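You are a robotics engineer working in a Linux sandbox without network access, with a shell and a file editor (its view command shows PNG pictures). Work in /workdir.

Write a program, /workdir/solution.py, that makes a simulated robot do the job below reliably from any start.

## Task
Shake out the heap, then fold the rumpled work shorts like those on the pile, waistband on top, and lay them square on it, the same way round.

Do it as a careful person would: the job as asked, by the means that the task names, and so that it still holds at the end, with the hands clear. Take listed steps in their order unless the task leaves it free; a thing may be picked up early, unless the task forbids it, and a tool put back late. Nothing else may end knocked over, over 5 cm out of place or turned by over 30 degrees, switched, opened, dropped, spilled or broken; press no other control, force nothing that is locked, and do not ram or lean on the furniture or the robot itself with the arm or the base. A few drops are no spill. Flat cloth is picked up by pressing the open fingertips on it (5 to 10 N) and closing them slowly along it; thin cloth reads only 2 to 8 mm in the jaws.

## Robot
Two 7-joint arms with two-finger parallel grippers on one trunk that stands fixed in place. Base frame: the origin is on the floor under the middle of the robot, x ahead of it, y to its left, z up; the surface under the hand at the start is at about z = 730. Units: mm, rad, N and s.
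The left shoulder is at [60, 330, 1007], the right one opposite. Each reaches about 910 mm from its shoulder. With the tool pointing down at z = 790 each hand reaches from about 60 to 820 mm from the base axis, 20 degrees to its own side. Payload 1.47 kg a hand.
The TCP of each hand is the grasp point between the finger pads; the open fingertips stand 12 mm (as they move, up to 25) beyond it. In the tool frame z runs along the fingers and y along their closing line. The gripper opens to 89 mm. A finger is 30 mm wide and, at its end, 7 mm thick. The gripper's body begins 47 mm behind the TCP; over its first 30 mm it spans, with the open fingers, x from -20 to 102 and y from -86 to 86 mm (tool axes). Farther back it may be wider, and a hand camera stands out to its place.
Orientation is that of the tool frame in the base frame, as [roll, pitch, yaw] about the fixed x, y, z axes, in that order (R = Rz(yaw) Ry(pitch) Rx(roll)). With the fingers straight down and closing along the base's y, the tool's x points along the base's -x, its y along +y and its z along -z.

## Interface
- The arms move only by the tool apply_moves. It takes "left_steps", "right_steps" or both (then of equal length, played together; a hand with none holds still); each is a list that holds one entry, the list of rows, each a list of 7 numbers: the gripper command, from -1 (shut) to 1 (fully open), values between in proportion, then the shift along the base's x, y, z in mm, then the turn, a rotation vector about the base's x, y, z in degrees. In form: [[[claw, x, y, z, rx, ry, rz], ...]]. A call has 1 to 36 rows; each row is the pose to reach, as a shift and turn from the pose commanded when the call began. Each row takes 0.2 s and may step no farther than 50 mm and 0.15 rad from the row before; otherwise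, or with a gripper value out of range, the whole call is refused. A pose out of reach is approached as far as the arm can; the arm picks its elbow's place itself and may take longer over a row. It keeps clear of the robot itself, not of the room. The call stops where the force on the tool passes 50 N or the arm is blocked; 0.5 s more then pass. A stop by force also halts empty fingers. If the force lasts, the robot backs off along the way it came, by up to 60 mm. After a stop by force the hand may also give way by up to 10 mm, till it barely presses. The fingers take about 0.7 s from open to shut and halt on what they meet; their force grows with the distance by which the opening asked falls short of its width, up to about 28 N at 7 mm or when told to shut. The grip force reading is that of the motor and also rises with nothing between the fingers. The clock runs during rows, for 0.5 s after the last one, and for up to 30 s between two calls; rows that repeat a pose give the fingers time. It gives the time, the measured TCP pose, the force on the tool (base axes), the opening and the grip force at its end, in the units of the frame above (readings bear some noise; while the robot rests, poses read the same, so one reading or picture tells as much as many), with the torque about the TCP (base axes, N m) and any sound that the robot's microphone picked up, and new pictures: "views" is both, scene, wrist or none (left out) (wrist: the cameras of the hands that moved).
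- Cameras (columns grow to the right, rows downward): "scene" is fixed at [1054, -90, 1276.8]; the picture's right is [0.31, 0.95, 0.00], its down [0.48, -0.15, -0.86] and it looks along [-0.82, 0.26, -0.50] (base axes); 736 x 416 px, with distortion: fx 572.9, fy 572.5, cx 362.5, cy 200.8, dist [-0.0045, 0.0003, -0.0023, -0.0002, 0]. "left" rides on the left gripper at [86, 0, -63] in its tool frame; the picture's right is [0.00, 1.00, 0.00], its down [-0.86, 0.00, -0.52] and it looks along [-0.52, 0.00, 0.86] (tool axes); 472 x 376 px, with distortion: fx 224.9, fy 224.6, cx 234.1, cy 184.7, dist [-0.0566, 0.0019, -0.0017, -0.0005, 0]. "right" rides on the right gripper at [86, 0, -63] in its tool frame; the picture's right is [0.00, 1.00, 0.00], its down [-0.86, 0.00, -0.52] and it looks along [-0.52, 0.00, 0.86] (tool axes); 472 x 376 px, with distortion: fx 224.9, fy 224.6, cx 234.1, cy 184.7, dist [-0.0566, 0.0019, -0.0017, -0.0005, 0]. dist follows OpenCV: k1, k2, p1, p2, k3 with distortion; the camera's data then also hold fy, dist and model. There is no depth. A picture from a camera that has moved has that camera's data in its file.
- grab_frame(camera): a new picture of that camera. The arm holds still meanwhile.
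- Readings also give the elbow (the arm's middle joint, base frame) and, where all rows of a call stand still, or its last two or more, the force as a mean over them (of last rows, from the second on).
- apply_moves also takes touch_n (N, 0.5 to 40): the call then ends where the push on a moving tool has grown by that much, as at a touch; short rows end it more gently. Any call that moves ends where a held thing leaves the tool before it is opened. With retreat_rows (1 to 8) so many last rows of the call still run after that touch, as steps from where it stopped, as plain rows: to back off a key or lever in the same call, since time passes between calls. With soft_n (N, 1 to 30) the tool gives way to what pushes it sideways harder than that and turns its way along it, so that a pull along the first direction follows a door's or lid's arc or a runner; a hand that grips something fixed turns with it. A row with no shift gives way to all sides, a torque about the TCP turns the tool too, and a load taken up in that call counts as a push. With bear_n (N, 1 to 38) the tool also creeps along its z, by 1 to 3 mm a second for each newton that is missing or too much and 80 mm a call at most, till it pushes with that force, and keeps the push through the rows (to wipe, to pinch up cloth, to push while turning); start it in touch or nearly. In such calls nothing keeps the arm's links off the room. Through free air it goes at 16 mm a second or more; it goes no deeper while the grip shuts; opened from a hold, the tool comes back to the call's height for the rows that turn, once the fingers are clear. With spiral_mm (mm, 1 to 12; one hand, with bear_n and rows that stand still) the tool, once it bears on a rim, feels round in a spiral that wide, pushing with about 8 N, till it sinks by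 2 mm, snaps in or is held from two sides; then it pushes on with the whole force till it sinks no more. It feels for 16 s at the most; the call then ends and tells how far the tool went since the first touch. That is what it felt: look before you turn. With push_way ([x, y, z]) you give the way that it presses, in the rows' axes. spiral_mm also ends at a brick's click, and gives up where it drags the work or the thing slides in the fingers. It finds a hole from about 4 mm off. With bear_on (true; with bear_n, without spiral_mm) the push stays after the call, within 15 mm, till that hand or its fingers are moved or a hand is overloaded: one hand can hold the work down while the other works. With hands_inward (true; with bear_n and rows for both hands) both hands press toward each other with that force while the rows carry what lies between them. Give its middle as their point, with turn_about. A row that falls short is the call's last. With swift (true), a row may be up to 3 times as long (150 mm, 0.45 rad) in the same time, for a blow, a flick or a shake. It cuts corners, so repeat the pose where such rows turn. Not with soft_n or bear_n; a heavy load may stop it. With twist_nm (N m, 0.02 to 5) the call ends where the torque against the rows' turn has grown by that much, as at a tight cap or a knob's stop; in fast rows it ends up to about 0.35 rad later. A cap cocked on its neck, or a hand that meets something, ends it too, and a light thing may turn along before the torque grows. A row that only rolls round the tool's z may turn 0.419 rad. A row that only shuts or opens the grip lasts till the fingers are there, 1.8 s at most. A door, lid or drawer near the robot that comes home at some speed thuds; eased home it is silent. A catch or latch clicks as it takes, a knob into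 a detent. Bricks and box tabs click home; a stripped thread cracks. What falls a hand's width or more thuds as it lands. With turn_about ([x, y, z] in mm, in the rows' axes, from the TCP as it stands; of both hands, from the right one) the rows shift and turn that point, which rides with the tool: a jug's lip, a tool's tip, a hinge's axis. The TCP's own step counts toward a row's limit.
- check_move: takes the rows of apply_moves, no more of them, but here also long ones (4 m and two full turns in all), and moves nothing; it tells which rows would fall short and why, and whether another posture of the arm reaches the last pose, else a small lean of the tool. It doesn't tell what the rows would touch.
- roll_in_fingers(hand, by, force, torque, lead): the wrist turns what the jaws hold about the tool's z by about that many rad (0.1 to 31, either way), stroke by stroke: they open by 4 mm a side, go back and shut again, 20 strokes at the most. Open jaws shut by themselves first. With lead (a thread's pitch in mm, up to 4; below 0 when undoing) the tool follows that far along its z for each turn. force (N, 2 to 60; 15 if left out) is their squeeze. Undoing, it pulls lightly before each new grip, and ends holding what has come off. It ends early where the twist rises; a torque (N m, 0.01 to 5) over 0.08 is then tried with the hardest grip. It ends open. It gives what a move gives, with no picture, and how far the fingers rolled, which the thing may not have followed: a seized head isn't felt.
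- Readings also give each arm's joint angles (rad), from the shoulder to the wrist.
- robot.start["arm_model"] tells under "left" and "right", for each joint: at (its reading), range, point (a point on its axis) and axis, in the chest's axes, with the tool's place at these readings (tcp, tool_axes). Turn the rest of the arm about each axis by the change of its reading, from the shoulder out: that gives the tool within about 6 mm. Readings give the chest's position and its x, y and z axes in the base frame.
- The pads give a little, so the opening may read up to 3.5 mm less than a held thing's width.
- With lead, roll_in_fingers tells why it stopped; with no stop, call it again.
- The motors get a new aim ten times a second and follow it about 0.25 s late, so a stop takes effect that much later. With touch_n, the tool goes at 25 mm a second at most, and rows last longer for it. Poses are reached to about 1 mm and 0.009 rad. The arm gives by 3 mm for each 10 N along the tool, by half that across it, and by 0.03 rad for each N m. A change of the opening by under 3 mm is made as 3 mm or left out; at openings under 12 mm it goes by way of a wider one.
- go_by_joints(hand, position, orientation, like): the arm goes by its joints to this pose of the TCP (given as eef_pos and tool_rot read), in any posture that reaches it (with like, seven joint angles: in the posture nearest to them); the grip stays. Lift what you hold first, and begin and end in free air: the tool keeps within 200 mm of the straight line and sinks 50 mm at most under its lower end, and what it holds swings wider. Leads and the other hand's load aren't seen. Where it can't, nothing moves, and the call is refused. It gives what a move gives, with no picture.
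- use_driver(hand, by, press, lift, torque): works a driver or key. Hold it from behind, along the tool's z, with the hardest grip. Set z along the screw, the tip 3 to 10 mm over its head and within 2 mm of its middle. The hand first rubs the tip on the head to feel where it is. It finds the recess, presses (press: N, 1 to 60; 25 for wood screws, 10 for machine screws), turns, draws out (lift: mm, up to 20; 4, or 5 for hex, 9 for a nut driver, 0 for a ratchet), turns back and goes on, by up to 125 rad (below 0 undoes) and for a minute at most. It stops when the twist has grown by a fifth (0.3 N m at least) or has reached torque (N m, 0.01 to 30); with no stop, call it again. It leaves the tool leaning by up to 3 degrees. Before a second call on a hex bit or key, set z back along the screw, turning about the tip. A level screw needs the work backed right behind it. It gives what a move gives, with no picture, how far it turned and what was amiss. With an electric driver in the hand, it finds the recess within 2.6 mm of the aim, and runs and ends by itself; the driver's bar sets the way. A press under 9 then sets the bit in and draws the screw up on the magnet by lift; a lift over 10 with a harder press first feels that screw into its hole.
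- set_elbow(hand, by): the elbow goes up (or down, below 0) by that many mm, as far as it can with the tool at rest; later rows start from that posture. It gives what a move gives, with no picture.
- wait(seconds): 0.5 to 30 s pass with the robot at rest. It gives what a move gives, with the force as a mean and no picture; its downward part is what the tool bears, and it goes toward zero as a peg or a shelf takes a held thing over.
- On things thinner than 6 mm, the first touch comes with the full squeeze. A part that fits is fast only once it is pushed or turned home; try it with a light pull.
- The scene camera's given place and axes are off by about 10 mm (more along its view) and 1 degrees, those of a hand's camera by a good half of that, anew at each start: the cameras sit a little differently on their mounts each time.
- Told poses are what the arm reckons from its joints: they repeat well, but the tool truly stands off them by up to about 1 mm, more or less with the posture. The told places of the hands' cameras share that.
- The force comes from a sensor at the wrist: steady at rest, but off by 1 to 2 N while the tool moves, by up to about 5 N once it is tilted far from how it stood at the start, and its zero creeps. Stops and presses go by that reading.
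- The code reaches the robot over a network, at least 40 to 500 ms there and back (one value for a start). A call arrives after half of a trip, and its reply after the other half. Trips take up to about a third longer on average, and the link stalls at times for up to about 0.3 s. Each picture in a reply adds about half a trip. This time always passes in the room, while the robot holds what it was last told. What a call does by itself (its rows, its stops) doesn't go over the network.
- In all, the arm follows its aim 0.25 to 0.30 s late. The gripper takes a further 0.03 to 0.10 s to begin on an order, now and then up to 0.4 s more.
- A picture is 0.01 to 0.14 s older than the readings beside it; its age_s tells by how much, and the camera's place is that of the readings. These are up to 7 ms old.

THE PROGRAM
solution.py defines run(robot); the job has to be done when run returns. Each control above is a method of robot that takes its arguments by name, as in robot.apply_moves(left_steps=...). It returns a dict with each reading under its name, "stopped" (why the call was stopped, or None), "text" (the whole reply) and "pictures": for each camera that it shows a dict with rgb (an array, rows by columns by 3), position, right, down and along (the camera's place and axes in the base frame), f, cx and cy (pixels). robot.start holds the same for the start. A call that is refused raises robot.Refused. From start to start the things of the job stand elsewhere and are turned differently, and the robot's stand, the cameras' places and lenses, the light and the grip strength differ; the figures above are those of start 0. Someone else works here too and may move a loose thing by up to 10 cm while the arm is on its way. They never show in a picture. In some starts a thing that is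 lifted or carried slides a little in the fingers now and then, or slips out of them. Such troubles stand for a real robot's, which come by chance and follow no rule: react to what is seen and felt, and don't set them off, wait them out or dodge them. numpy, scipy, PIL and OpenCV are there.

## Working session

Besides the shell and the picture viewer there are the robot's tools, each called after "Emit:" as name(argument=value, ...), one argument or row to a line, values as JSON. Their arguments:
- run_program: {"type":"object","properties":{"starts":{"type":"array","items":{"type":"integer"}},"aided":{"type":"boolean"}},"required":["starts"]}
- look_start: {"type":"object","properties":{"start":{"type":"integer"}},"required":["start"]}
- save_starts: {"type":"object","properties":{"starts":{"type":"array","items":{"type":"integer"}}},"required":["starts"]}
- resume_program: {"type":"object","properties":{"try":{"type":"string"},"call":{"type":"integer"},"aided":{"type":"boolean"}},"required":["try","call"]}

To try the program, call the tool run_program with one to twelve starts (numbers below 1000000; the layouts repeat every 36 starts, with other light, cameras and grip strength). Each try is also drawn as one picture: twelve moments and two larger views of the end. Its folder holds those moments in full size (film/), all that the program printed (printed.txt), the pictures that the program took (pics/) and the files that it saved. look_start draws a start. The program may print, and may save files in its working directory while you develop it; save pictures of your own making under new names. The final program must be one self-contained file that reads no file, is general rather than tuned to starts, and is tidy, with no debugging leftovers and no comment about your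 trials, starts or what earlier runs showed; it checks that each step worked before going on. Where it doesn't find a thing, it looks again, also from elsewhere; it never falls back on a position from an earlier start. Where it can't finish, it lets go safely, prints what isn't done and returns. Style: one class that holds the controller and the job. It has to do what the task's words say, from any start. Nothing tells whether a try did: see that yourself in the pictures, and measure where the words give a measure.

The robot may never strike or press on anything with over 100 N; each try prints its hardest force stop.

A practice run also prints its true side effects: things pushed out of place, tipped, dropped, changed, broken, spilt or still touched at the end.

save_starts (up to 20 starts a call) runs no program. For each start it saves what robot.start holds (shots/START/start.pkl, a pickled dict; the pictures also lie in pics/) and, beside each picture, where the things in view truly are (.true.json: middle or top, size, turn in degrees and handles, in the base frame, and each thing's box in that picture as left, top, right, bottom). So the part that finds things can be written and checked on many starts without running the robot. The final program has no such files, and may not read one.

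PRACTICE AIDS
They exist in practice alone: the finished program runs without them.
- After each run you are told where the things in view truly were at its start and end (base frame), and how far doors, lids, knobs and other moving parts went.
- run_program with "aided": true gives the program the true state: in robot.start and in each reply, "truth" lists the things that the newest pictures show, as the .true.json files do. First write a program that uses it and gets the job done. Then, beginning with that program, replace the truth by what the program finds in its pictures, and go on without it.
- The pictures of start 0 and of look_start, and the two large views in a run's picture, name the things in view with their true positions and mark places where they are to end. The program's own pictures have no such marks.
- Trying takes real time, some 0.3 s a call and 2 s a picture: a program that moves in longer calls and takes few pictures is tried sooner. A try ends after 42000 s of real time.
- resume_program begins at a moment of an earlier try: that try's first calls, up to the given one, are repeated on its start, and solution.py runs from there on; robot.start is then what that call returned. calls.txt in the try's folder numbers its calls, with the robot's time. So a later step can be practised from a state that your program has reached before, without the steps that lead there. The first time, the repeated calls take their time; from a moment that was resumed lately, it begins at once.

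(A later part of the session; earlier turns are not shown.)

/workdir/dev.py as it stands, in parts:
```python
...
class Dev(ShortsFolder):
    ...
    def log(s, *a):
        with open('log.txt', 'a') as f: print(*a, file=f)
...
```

View /workdir/tmp/a.png

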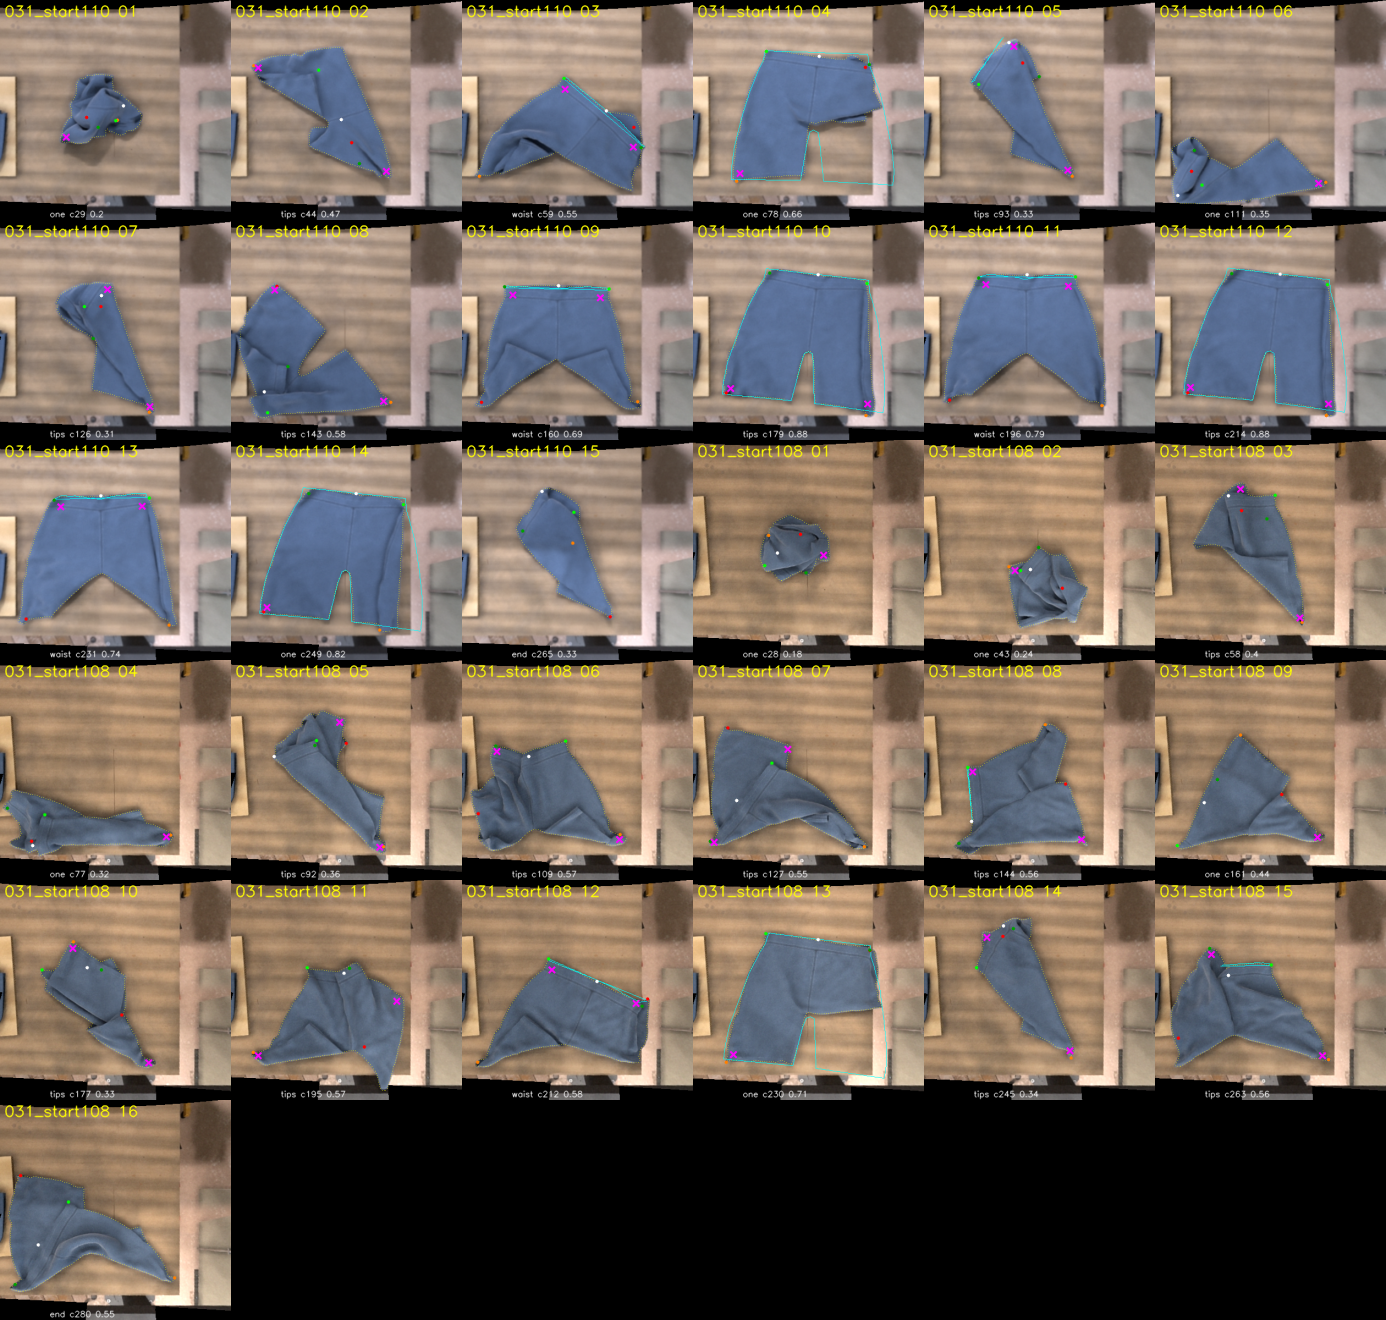

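```bash
cd /workdir && grep "== saved" runs/031_start107/log.txt | cut -c1-200; grep -n "== took" runs/031_start107/log.txt; awk '/== took/{f=1} f' runs/031_start107/log.txt | cut -c1-250 | head -70
```

```text
== saved  call 10 [544.0, 224.0, 763.0] [475.0, 555.0, 766.0] [477. 556.  11.]
== saved begun call 23 [544.0, 224.0, 763.0] [461.0, 628.0, 766.0] [461. 629.  -4.]
== saved begun call 33 [544.0, 224.0, 763.0] [464.0, 691.0, 766.0] [465. 692.  -0.]
== saved begun one call 47 [324.0, 115.0, 752.0] [464.0, 691.0, 766.0] [465. 692.  -0.]
== saved begun one one call 61 [499.0, 201.0, 745.0] [464.0, 691.0, 766.0] [465. 692.  -0.]
== saved one one tips call 78 [394.0, 188.0, 741.0] [464.0, 691.0, 766.0] [465. 692.  -0.]
== saved one tips tips call 94 [476.0, 249.0, 736.0] [464.0, 691.0, 766.0] [465. 692.  -0.]
== saved tips tips waist call 112 [497.0, 156.0, 733.0] [464.0, 691.0, 766.0] [465. 692.  -0.]
== saved tips waist halved call 127 [481.0, 19.0, 734.0] [464.0, 691.0, 766.0] [465. 692.  -0.]
== saved tips waist halved call 141 [481.0, 19.0, 734.0] [437.0, 431.0, 766.0] [438. 431. -11.]
== saved draped call 178 [436.0, 442.0, 784.0] [410.0, 435.0, 766.0] [438. 432. -11.]
== saved halved take one call 198 [520.0, 220.0, 750.0] [438.0, 688.0, 766.0] [466. 690.  -1.]
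== saved take one waist call 217 [506.0, 151.0, 738.0] [438.0, 688.0, 766.0] [466. 690.  -1.]
== saved one waist one call 232 [481.0, 203.0, 747.0] [438.0, 688.0, 766.0] [466. 690.  -1.]
== saved waist one tips call 249 [444.0, 193.0, 740.0] [438.0, 688.0, 766.0] [466. 690.  -1.]
342:== took 214.02741969959936 4.3 3.9
== took 214.02741969959936 4.3 3.9
#159 apply  t411.7 r98 l[481, 124, 1120] F[0.1, -0.6, -0.9] w3.9/5 e318 q[0.2, -0.0, 0.3] r[456, -110, 1102] F[3.8, 3.6, -3.9] w3.9/27 e-342 q[-0.2, 1.5, -0.6]
   true ([[428, -158, 904], [388, -145, 920], [536, -26, 900], [501, -25, 876], [547, 144, 893]], 1109.0, 0.14)
#160 apply {'swift': True} t414.4 r67 l[481, 124, 1120] F[0.3, -0.6, -0.8] w3.9/5 e318 q[0.2, -0.0, 0.3] r[457, -110, 1102] F[3.8, 3.6, -3.8] w3.9/28 e-346 q[-0.2, 1.5, -0.6]
   true ([[458, -153, 902], [421, -144, 914], [542, -29, 899], [522, -30, 877], [561, 139, 891]], 1108.0, 0.14)
#161 apply  t418.4 r102 l[651, 507, 1074] F[0.1, -0.8, -0.8] w3.9/5 e367 q[-0.2, 0.2, -0.6] r[611, 276, 1057] F[4.0, 3.6, -3.5] w3.9/28 e-181 q[0.1, 1.9, -0.6]
   true ([[588, 233, 857], [551, 247, 872], [688, 352, 852], [646, 355, 828], [702, 522, 841]], 1062.0, 0.13)
#162 apply  t422.7 r110 l[468, 548, 910] F[0.4, -0.8, -0.2] w3.9/6 e356 q[-0.3, 0.1, -0.8] r[425, 316, 896] F[3.7, 3.1, -2.9] w3.9/28 e-158 q[0.2, 2.4, -1.2]
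   true ([[504, 247, 743], [472, 272, 743], [609, 373, 752], [583, 369, 747], [620, 540, 744]], 897.0, 0.22)
#163 apply  t426.0 r120 l[358, 575, 812] F[1.6, -0.4, 3.6] w3.9/5 e364 q[-0.4, 0.0, -0.9] r[314, 346, 804] F[5.2, 1.6, 0.1] w3.9/28 e-106 q[0.1, 2.7, -1.3]
   true ([[454, 246, 775], [437, 264, 749], [560, 382, 783], [542, 368, 769], [593, 542, 771]], 809.0, 0.29)
#164 apply  t427.9 r85 l[358, 574, 815] F[0.5, 0.6, 1.0] w17.6/0 e363 q[-0.4, -0.0, -0.9]
   true ([[454, 246, 774], [437, 264, 748], [560, 381, 782], [542, 368, 768], [593, 542, 770]], 809.0, 0.29)
#165 apply  t429.5 r86 l[367, 618, 812] F[-1.4, -11.1, 1.0] w19.5/6 e379 q[-0.4, 0.1, -1.0]
   true ([[452, 247, 776], [436, 264, 749], [556, 388, 788], [543, 367, 771], [594, 541, 765]], 810.0, 0.3)
#166 apply  t431.4 r75 l[351, 539, 864] F[0.5, -0.2, 0.0] w17.6/0 e340 q[-0.3, -0.1, -0.7]
   true ([[452, 247, 773], [434, 266, 748], [558, 387, 785], [542, 367, 770], [594, 541, 765]], 807.0, 0.3)
#167 apply  t432.8 r45 l[351, 540, 823] F[0.6, -0.2, 0.2] w17.6/0 e351 q[-0.3, -0.1, -0.8]
   true ([[452, 247, 773], [434, 266, 749], [558, 387, 785], [542, 367, 770], [594, 541, 765]], 807.0, 0.3)
#168 apply {'bear_n': 5, 'bear_on': True} t434.6 r55 l[351, 540, 816] F[0.2, 0.1, 2.4] w17.6/0 e353 q[-0.3, -0.1, -0.8]
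   true ([[452, 247, 774], [434, 266, 749], [558, 387, 785], [542, 367, 770], [594, 541, 765]], 807.0, 0.3)
#169 apply  t436.3 r52 r[314, 346, 810] F[3.3, 2.2, -1.9] w17.2/0 e-108 q[0.1, 2.7, -1.3]
   true ([[452, 247, 773], [434, 266, 748], [558, 387, 785], [543, 367, 770], [594, 540, 765]], 810.0, 0.3)
#170 apply  t438.7 r69 r[304, 298, 809] F[3.3, 2.5, -2.1] w17.2/0 e-132 q[0.1, 2.7, -1.3]
   true ([[452, 247, 772], [434, 266, 748], [558, 387, 785], [543, 367, 770], [594, 540, 765]], 808.0, 0.3)
#171 apply  t442.3 r66 l[365, 609, 1032] F[0.4, 0.0, -0.4] w17.6/0 e341 q[-0.4, -0.1, -0.9] r[291, 229, 1029] F[0.1, -0.5, -0.4] w17.2/0 e-133 q[-0.8, 0.4, 1.1]
   true ([[452, 247, 772], [434, 266, 748], [558, 387, 785], [543, 367, 770], [594, 540, 765]], 808.0, 0.3)
#172 apply  t445.4 r10 r[480, -259, 1049] F[-0.1, -0.3, -0.3] w88.9/0 e-473 q[-1.1, -0.5, 0.6]
   true ([[452, 247, 772], [434, 266, 748], [558, 387, 785], [543, 367, 770], [594, 540, 765]], 808.0, 0.3)
#173 set_e {'hand': 'right', 'by': 300} t446.9 r4 r[480, -259, 1049] F[0.1, -0.4, -0.1] w88.9/0 e-390 q[-0.8, -0.2, 0.3] right hand out of reach, approached as far as the arm can: row 1
   true ([[452, 247, 772], [434, 266, 748], [558, 387, 785], [543, 367, 770], [594, 540, 765]], 808.0, 0.3)
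#174 apply  t449.0 r6 l[382, 471, 1085] F[-0.1, -0.3, 0.9] w88.9/0 e290 q[-0.2, 0.1, -0.5]
   true ([[452, 247, 772], [434, 266, 748], [558, 387, 785], [543, 367, 770], [594, 540, 765]], 808.0, 0.3)
#175 apply  t450.7 r6 l[472, 383, 1103] F[0.2, -0.7, 0.4] w88.9/0 e305 q[0.2, -0.1, -0.1]
   true ([[452, 247, 772], [434, 266, 748], [558, 387, 785], [543, 367, 770], [594, 540, 765]], 808.0, 0.3)
== final beyond [19. 25. -2.  0.] creases 0.011 top 34.0 corners [[-136, -112, 16], [50, -178, -2], [137, 136, 0], [-106, 153, 15]] own [[50, -178, -2], [29, -163, -26], [127, -20, 11], [116, -43, -4]] neck [132, 137, -9]
#176 apply  t452.5 r5 l[480, 480, 1096] F[0.6, -0.1, 0.3] w88.9/0 e336 q[0.0, 0.0, -0.3]
   true ([[452, 247, 772], [434, 266, 748], [558, 387, 785], [543, 367, 770], [594, 540, 765]], 808.0, 0.3)
#177 apply  t457.9 r14 r[384, 136, 858] F[3.6, 2.7, -1.8] w88.9/0 e-315 q[-2.1, -0.2, -0.9]
   true ([[452, 247, 772], [434, 266, 748], [558, 387, 785], [543, 367, 770], [594, 540, 765]], 808.0, 0.3)
#178 apply  t462.3 r11 r[480, -259, 1050] F[-0.6, -0.3, -0.2] w88.9/0 e-380 q[-0.8, -0.2, 0.3]
   true ([[452, 247, 772], [434, 266, 748], [558, 387, 785], [543, 367, 770], [594, 540, 765]], 808.0, 0.3)
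== saved draped call 178 [436.0, 442.0, 784.0] [410.0, 435.0, 766.0] [438. 432. -11.]
== neat False
#179 apply  t466.4 r11 l[410, 220, 789] F[0.8, -0.3, 0.0] w88.9/0 e314 q[0.2, -0.0, -1.5]
   true ([[452, 247, 772], [434, 266, 748], [558, 387, 785], [543, 367, 770], [594, 540, 765]], 808.0, 0.3)
#180 apply {'touch_n': 5} t469.0 r7 l[410, 219, 742] F[0.3, -0.1, 0.7] w88.9/0 e309 q[0.2, -0.1, -1.4]
   true ([[452, 247, 772], [434, 266, 748], [558, 387, 785], [543, 367, 770], [594, 540, 765]], 808.0, 0.3)
#181 apply  t473.3 r94 l[478, 493, 742] F[0.4, -0.1, 0.0] w88.9/0 e386 q[0.0, 0.0, -1.9]
   true ([[514, 510, 772], [493, 527, 748], [592, 668, 785], [581, 646, 770], [600, 826, 765]], 807.0, 0.3)
#182 apply  t474.5 r10 l[479, 492, 872] F[0.4, -0.4, -0.1] w88.9/0 e356 q[0.0, 0.0, -1.9]
   true ([[514, 510, 772], [493, 527, 748], [592, 668, 785], [581, 646, 770], [600, 826, 765]], 807.0, 0.3)
#183 apply  t478.4 r10 l[408, 734, 1085] F[-0.1, -0.5, 0.8] w88.9/0 e374 q[-0.3, 0.3, -1.1]
   true ([[514, 510, 772], [493, 527, 748], [592, 668, 785], [581, 646, 770], [600, 826, 765]], 807.0, 0.3)
#184 apply  t480.1 r5 l[498, 646, 1103] F[0.5, -0.8, 0.2] w88.9/0 e364 q[-0.1, -0.1, -0.6]
   true ([[514, 510, 772], [493, 527, 748], [592, 668, 785], [581, 646, 770], [600, 826, 765]], 807.0, 0.3)
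== one [[552, 733, 812, -1, 0, 0, -1]]
#185 apply  t483.4 r7 l[552, 732, 909] F[0.5, 0.0, -0.1] w40.6/0 e459 q[-0.1, 0.1, -0.7]
   true ([[514, 510, 772], [493, 527, 748], [592, 668, 785], [581, 646, 770], [600, 826, 765]], 807.0, 0.3)
#186 apply  t484.6 r12 l[552, 733, 820] F[0.6, -0.2, -0.4] w40.6/0 e470 q[-0.1, 0.1, -0.7]
   true ([[514, 510, 772], [493, 527, 748], [592, 668, 785], [581, 646, 770], [600, 826, 765]], 807.0, 0.3)
#187 apply {'bear_n': 5} t486.0 r32 l[552, 733, 812] F[0.3, -0.3, 1.1] w40.6/0 e471 q[-0.1, 0.1, -0.7]
   true ([[514, 510, 772], [493, 527, 748], [592, 668, 786], [582, 646, 771], [601, 826, 766]], 808.0, 0.3)
#188 apply {'bear_n': 5} t487.5 r38 l[552, 734, 809] F[-0.5, -0.9, 3.8] w40.6/0 e472 q[-0.1, 0.1, -0.7]
   true ([[514, 510, 772], [493, 527, 748], [592, 669, 786], [582, 646, 771], [601, 826, 767]], 808.0, 0.3)
#189 apply {'bear_n': 5} t490.6 r110 l[554, 733, 810] F[0.4, -0.3, 4.5] w8.6/26 e470 q[-0.1, 0.1, -0.7]
   true ([[514, 510, 772], [493, 527, 748], [594, 684, 795], [582, 647, 771], [602, 824, 770]], 808.0, 0.3)
#190 apply  t492.2 r40 l[553, 733, 830] F[0.5, -0.3, -0.2] w8.6/24 e467 q[-0.1, 0.1, -0.7]
   true ([[514, 510, 772], [493, 527, 748], [595, 683, 793], [581, 646, 769], [601, 825, 767]], 820.0, 0.3)
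#191 apply  t494.7 r62 l[551, 733, 1204] F[0.6, -0.7, -2.1] w8.6/25 e415 q[-0.1, 0.0, -0.7]
```

```bash
cd /workdir && ls runs/031_start107 runs/031_start107/pics | head -150 | tr '\n' ' '
```

```text
(no output)
```

```bash
cd /workdir && cat > tmp/pileshift.py <<'E'
import sys,glob,re,ast,numpy as np
for run in sys.argv[1:]:
  for d in sorted(glob.glob('runs/%s_start*'%run),key=lambda s:int(s.split('start')[-1])):
    L=open(d+'/log.txt').read().split('\n'); prev=None
    for i,l in enumerate(L):
        if l.startswith('== saved'):
            m=re.findall(r'\[[^\]]*\]',l)
            if len(m)<3: continue
            p=np.array(ast.literal_eval(m[1]))
            if 'draped' in l:
                j=max(k for k in range(i) if L[k].startswith('== took'))
                c=[x for x in L[j:i] if x.startswith('#')]
                F=lambda x:[np.array(ast.literal_eval(f)) for f in re.findall(r'F(\[[^\]]*\])',x)]
                Z=lambda x:[ast.literal_eval(f)[2] for f in re.findall(r'[lr](\[[^\]]*\])',x)]
                try: print(d[5:],'shift',(p-prev)[:2],'dF',np.round(F(c[4])[0]-F(c[3])[0],1),np.round(F(c[4])[1]-F(c[3])[1],1),'z',Z(c[4]),'draw',F(c[6])[0], re.findall(r' w([\d.]+/\d+)',c[6]))
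                except Exception as e: print(d,p-prev,e)
            prev=p
E
python tmp/pileshift.py 028 029 030 031
```

```text
028_start47 shift [0. 0.] dF [ 3.4 -1.   5.3] [ 1.7 -0.3  2. ] z [811, 803] draw [ 0.3  0.1 -0.5] ['17.7/0', '17.3/0']
028_start48 shift [-29.   7.] dF [ 2.6 -1.2  3.7] [ 2.4 -0.4  1.3] z [810, 804] draw [-0.6 -0.4 -0.6] ['18.2/0', '17.5/0']
028_start58 shift [0. 0.] dF [ 2.4 -0.1  2.1] [ 2.  -0.1  1. ] z [810, 802] draw [ 0.4 -0.3 -0.3] ['18.1/0', '17.0/0']
028_start67 shift [0. 0.] dF [ 2.3 -1.   3. ] [ 1.8 -0.6  3.5] z [810, 803] draw [ 0.8  0.1 -0.8] ['17.5/0', '17.5/0']
028_start71 shift [0. 0.] dF [2.5 0.2 4.1] [ 2.  -0.2  2.6] z [811, 803] draw [ 0.2  0.8 -0.5] ['17.9/0', '17.3/0']
029_start43 shift [0. 0.] dF [-0.1  0.1  2.2] [-0.2 -1.2  1. ] z [812, 804] draw [ 0.2 -0.1  0.4] ['17.7/0', '17.3/0']
029_start44 shift [0. 0.] dF [ 1.1 -0.1  4.8] [-0.2 -0.9  1.1] z [812, 806] draw [ 0.3 -0.4  0.2] ['17.9/0', '17.9/0']
029_start45 shift [0. 0.] dF [-0.1  0.3  4.2] [ 0.4 -0.8  1.2] z [811, 803] draw [ 0.8  0.5 -1.3] ['17.6/0', '17.9/0']
029_start49 shift [0. 0.] dF [ 1.6 -1.2  3.6] [ 1.1 -0.6  1.6] z [812, 802] draw [ 0.2  0.1 -0.5] ['18.0/0', '18.0/0']
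029_start50 shift [0. 0.] dF [ 0.9 -0.2  2.7] [ 0.5 -0.7  0.3] z [812, 803] draw [ 0.1  0.4 -0.3] ['17.9/0', '17.7/0']
029_start56 shift [0. 0.] dF [ 0.5 -0.3  4.4] [ 0.3 -0.3  1.2] z [812, 802] draw [-0.2  0.5  0.4] ['17.6/0', '18.0/0']
029_start57 shift [0. 0.] dF [0.4 1.2 6.7] [ 1.5 -0.1  6.7] z [813, 802] draw [ 0.1  0.3 -0.5] ['17.7/0', '17.7/0']
029_start61 shift [0. 0.] dF [ 0.1 -0.5  4.3] [ 1.1 -0.4  6.2] z [812, 808] draw [0.4 0.6 0.7] ['16.6/0', '17.6/0']
029_start65 shift [0. 0.] dF [1.1 0.6 3.1] [ 0.8 -1.1  4.5] z [811, 805] draw [-0.2 -1.2  0.2] ['18.4/1', '18.0/0']
029_start70 shift [0. 0.] dF [ 2.4 -0.7  3.3] [-0.2 -0.4  2.6] z [812, 804] draw [ 0.1 -0.3  0. ] ['18.0/0', '17.7/0']
030_start41 shift [0. 0.] dF [ 0.6 -0.1  4.3] [0.3 0.4 1.3] z [813, 804] draw [0.1 0.2 0.4] ['16.0/0']
030_start45 shift [0. 0.] dF [0.6 0.3 5.5] [ 0.5 -0.8  1. ] z [812, 804] draw [ 0.5  0.6 -0.7] ['17.6/0']
030_start49 shift [0. 0.] dF [0.  1.2 3.8] [ 0.  -1.4  2.8] z [811, 804] draw [ 0.1  0.1 -0.4] ['17.6/0']
030_start56 shift [0. 0.] dF [1.  0.1 3.3] [ 1.4 -0.8  1.2] z [812, 803] draw [ 0.6 -0.1  0.4] ['18.0/0']
030_start57 shift [0. 0.] dF [ 0.9 -0.1  3.6] [0.5 0.8 1.7] z [810, 802] draw [-0.1  0.2 -0.1] ['18.0/0']
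030_start80 shift [0. 0.] dF [1.1 0.9 2.8] [ 0.  -0.4  2.7] z [812, 804] draw [ 0.1  0.1 -0.1] ['17.1/0']
030_start85 shift [0. 0.] dF [0.6 0.4 4.5] [ 0.8 -1.2  3.9] z [811, 806] draw [-0.4  0.1 -0.6] ['17.6/1']
030_start92 shift [0. 1.] dF [0.7 0.7 2.8] [ 0.2 -0.7  1.1] z [812, 804] draw [-0.4 -0.1 -0.3] ['17.6/0']
030_start93 shift [0. 0.] dF [0.5 0.5 2.3] [ 0.  -0.6  1.6] z [811, 804] draw [-0.7 -0.8  0. ] ['17.6/0']
031_start100 shift [0. 0.] dF [0.3 2.3 4.6] [-0.1 -0.6  0.9] z [812, 803] draw [ 0.4 -0.5  0.3] ['18.5/0']
031_start101 shift [0. 0.] dF [-0.1  0.5  4.4] [ 0.1 -0.1  0.9] z [812, 803] draw [ 0.1 -0.4 -0.3] ['17.2/0']
031_start102 shift [0. 0.] dF [ 1.6 -0.7  5.5] [ 0.2 -0.3  2.3] z [812, 804] draw [-1.2 -0.3  0.1] ['17.5/0']
031_start103 shift [0. 0.] dF [0.6 0.6 3.9] [0.9 0.  3.7] z [812, 799] draw [ 0.2 -0.1 -0.2] ['17.6/0']
031_start104 shift [0. 0.] dF [0.7 0.9 3.7] [ 0.8 -0.5  1.1] z [811, 804] draw [-0.2 -0.8 -0.2] ['18.0/0']
031_start105 shift [0. 0.] dF [ 1.4 -0.4  6.7] [ 0.2 -0.2  2.7] z [813, 803] draw [ 0.2 -0.1  0.2] ['17.5/0']
031_start106 shift [0. 0.] dF [0.1 0.2 7.7] [ 0.8 -0.3  1.9] z [814, 803] draw [0.2 0.1 0.4] ['17.7/0']
031_start107 shift [-27.   4.] dF [1.2 0.4 3.8] [ 1.5 -1.5  3. ] z [812, 804] draw [ -1.4 -11.1   1. ] ['19.5/6']
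031_start109 shift [0. 0.] dF [ 0.9 -0.4  2.7] [ 0.6 -0.7  1.4] z [812, 804] draw [ 0.1 -0.1  0.1] ['17.7/0']
031_start109 shift [0. 0.] dF [ 0.8 -0.4  3.1] [ 0.4 -0.9  2. ] z [811, 804] draw [0.  0.2 0.3] ['18.0/0']
```

```bash
cd /workdir && sed -n 157,172p runs/031_start107/calls.txt | cut -c1-160; ls runs/031_start107/pics/*_scene.png | sed 's/.*\///' | tr '\n' ' '
```

```text
157 405.7 s apply_moves
158 408.3 s apply_moves
159 411.7 s apply_moves
160 414.4 s apply_moves
161 418.4 s apply_moves
162 422.7 s apply_moves
163 426.0 s apply_moves
164 427.9 s apply_moves
165 429.5 s apply_moves
166 431.4 s apply_moves
167 432.8 s apply_moves
168 434.6 s apply_moves
169 436.3 s apply_moves
170 438.7 s apply_moves
171 442.3 s apply_moves
172 445.4 s apply_moves
000_scene.png 150_scene.png 151_scene.png 154_scene.png 155_scene.png 156_scene.png 157_scene.png 158_scene.png 159_scene.png 160_scene.png 185_scene.png 186_scene.png 189_scene.png 190_scene.png 191_scene.png 192_scene.png 193_scene.png 194_scene.png 195_scene.png 196_scene.png 197_scene.png 198_scene.png 199_scene.png 200_scene.png 201_scene.png 202_scene.png 204_scene.png 205_scene.png 206_scene.png 207_scene.png 
```

```bash
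cd /workdir && python - <<'E'
import cv2,numpy as np
d='runs/031_start107/pics/'
ims=[]
for n in (198,199,200,201,202,204):
    s=cv2.imread(d+'%d_scene.png'%n)
    s=cv2.resize(s[130:330,400:736],None,fx=1.7,fy=1.7,interpolation=cv2.INTER_CUBIC); cv2.putText(s,str(n),(5,20),0,.6,(0,255,255),2); ims.append(s)
rows=[np.hstack(ims[:3]),np.hstack(ims[3:])]
cv2.imwrite('tmp/a.png',np.vstack(rows))
E
ls runs/031_start107/pics/ | grep png | awk -F_ '$1>=196 && $1<=207' | tr '\n' ' '
```

```text
196_left.png 196_right.png 196_scene.png 197_left.png 197_right.png 197_scene.png 198_left.png 198_right.png 198_scene.png 199_left.png 199_scene.png 200_left.png 200_scene.png 201_left.png 201_scene.png 202_left.png 202_scene.png 204_right.png 204_scene.png 205_right.png 205_scene.png 206_left.png 206_right.png 206_scene.png 207_right.png 207_scene.png 
```

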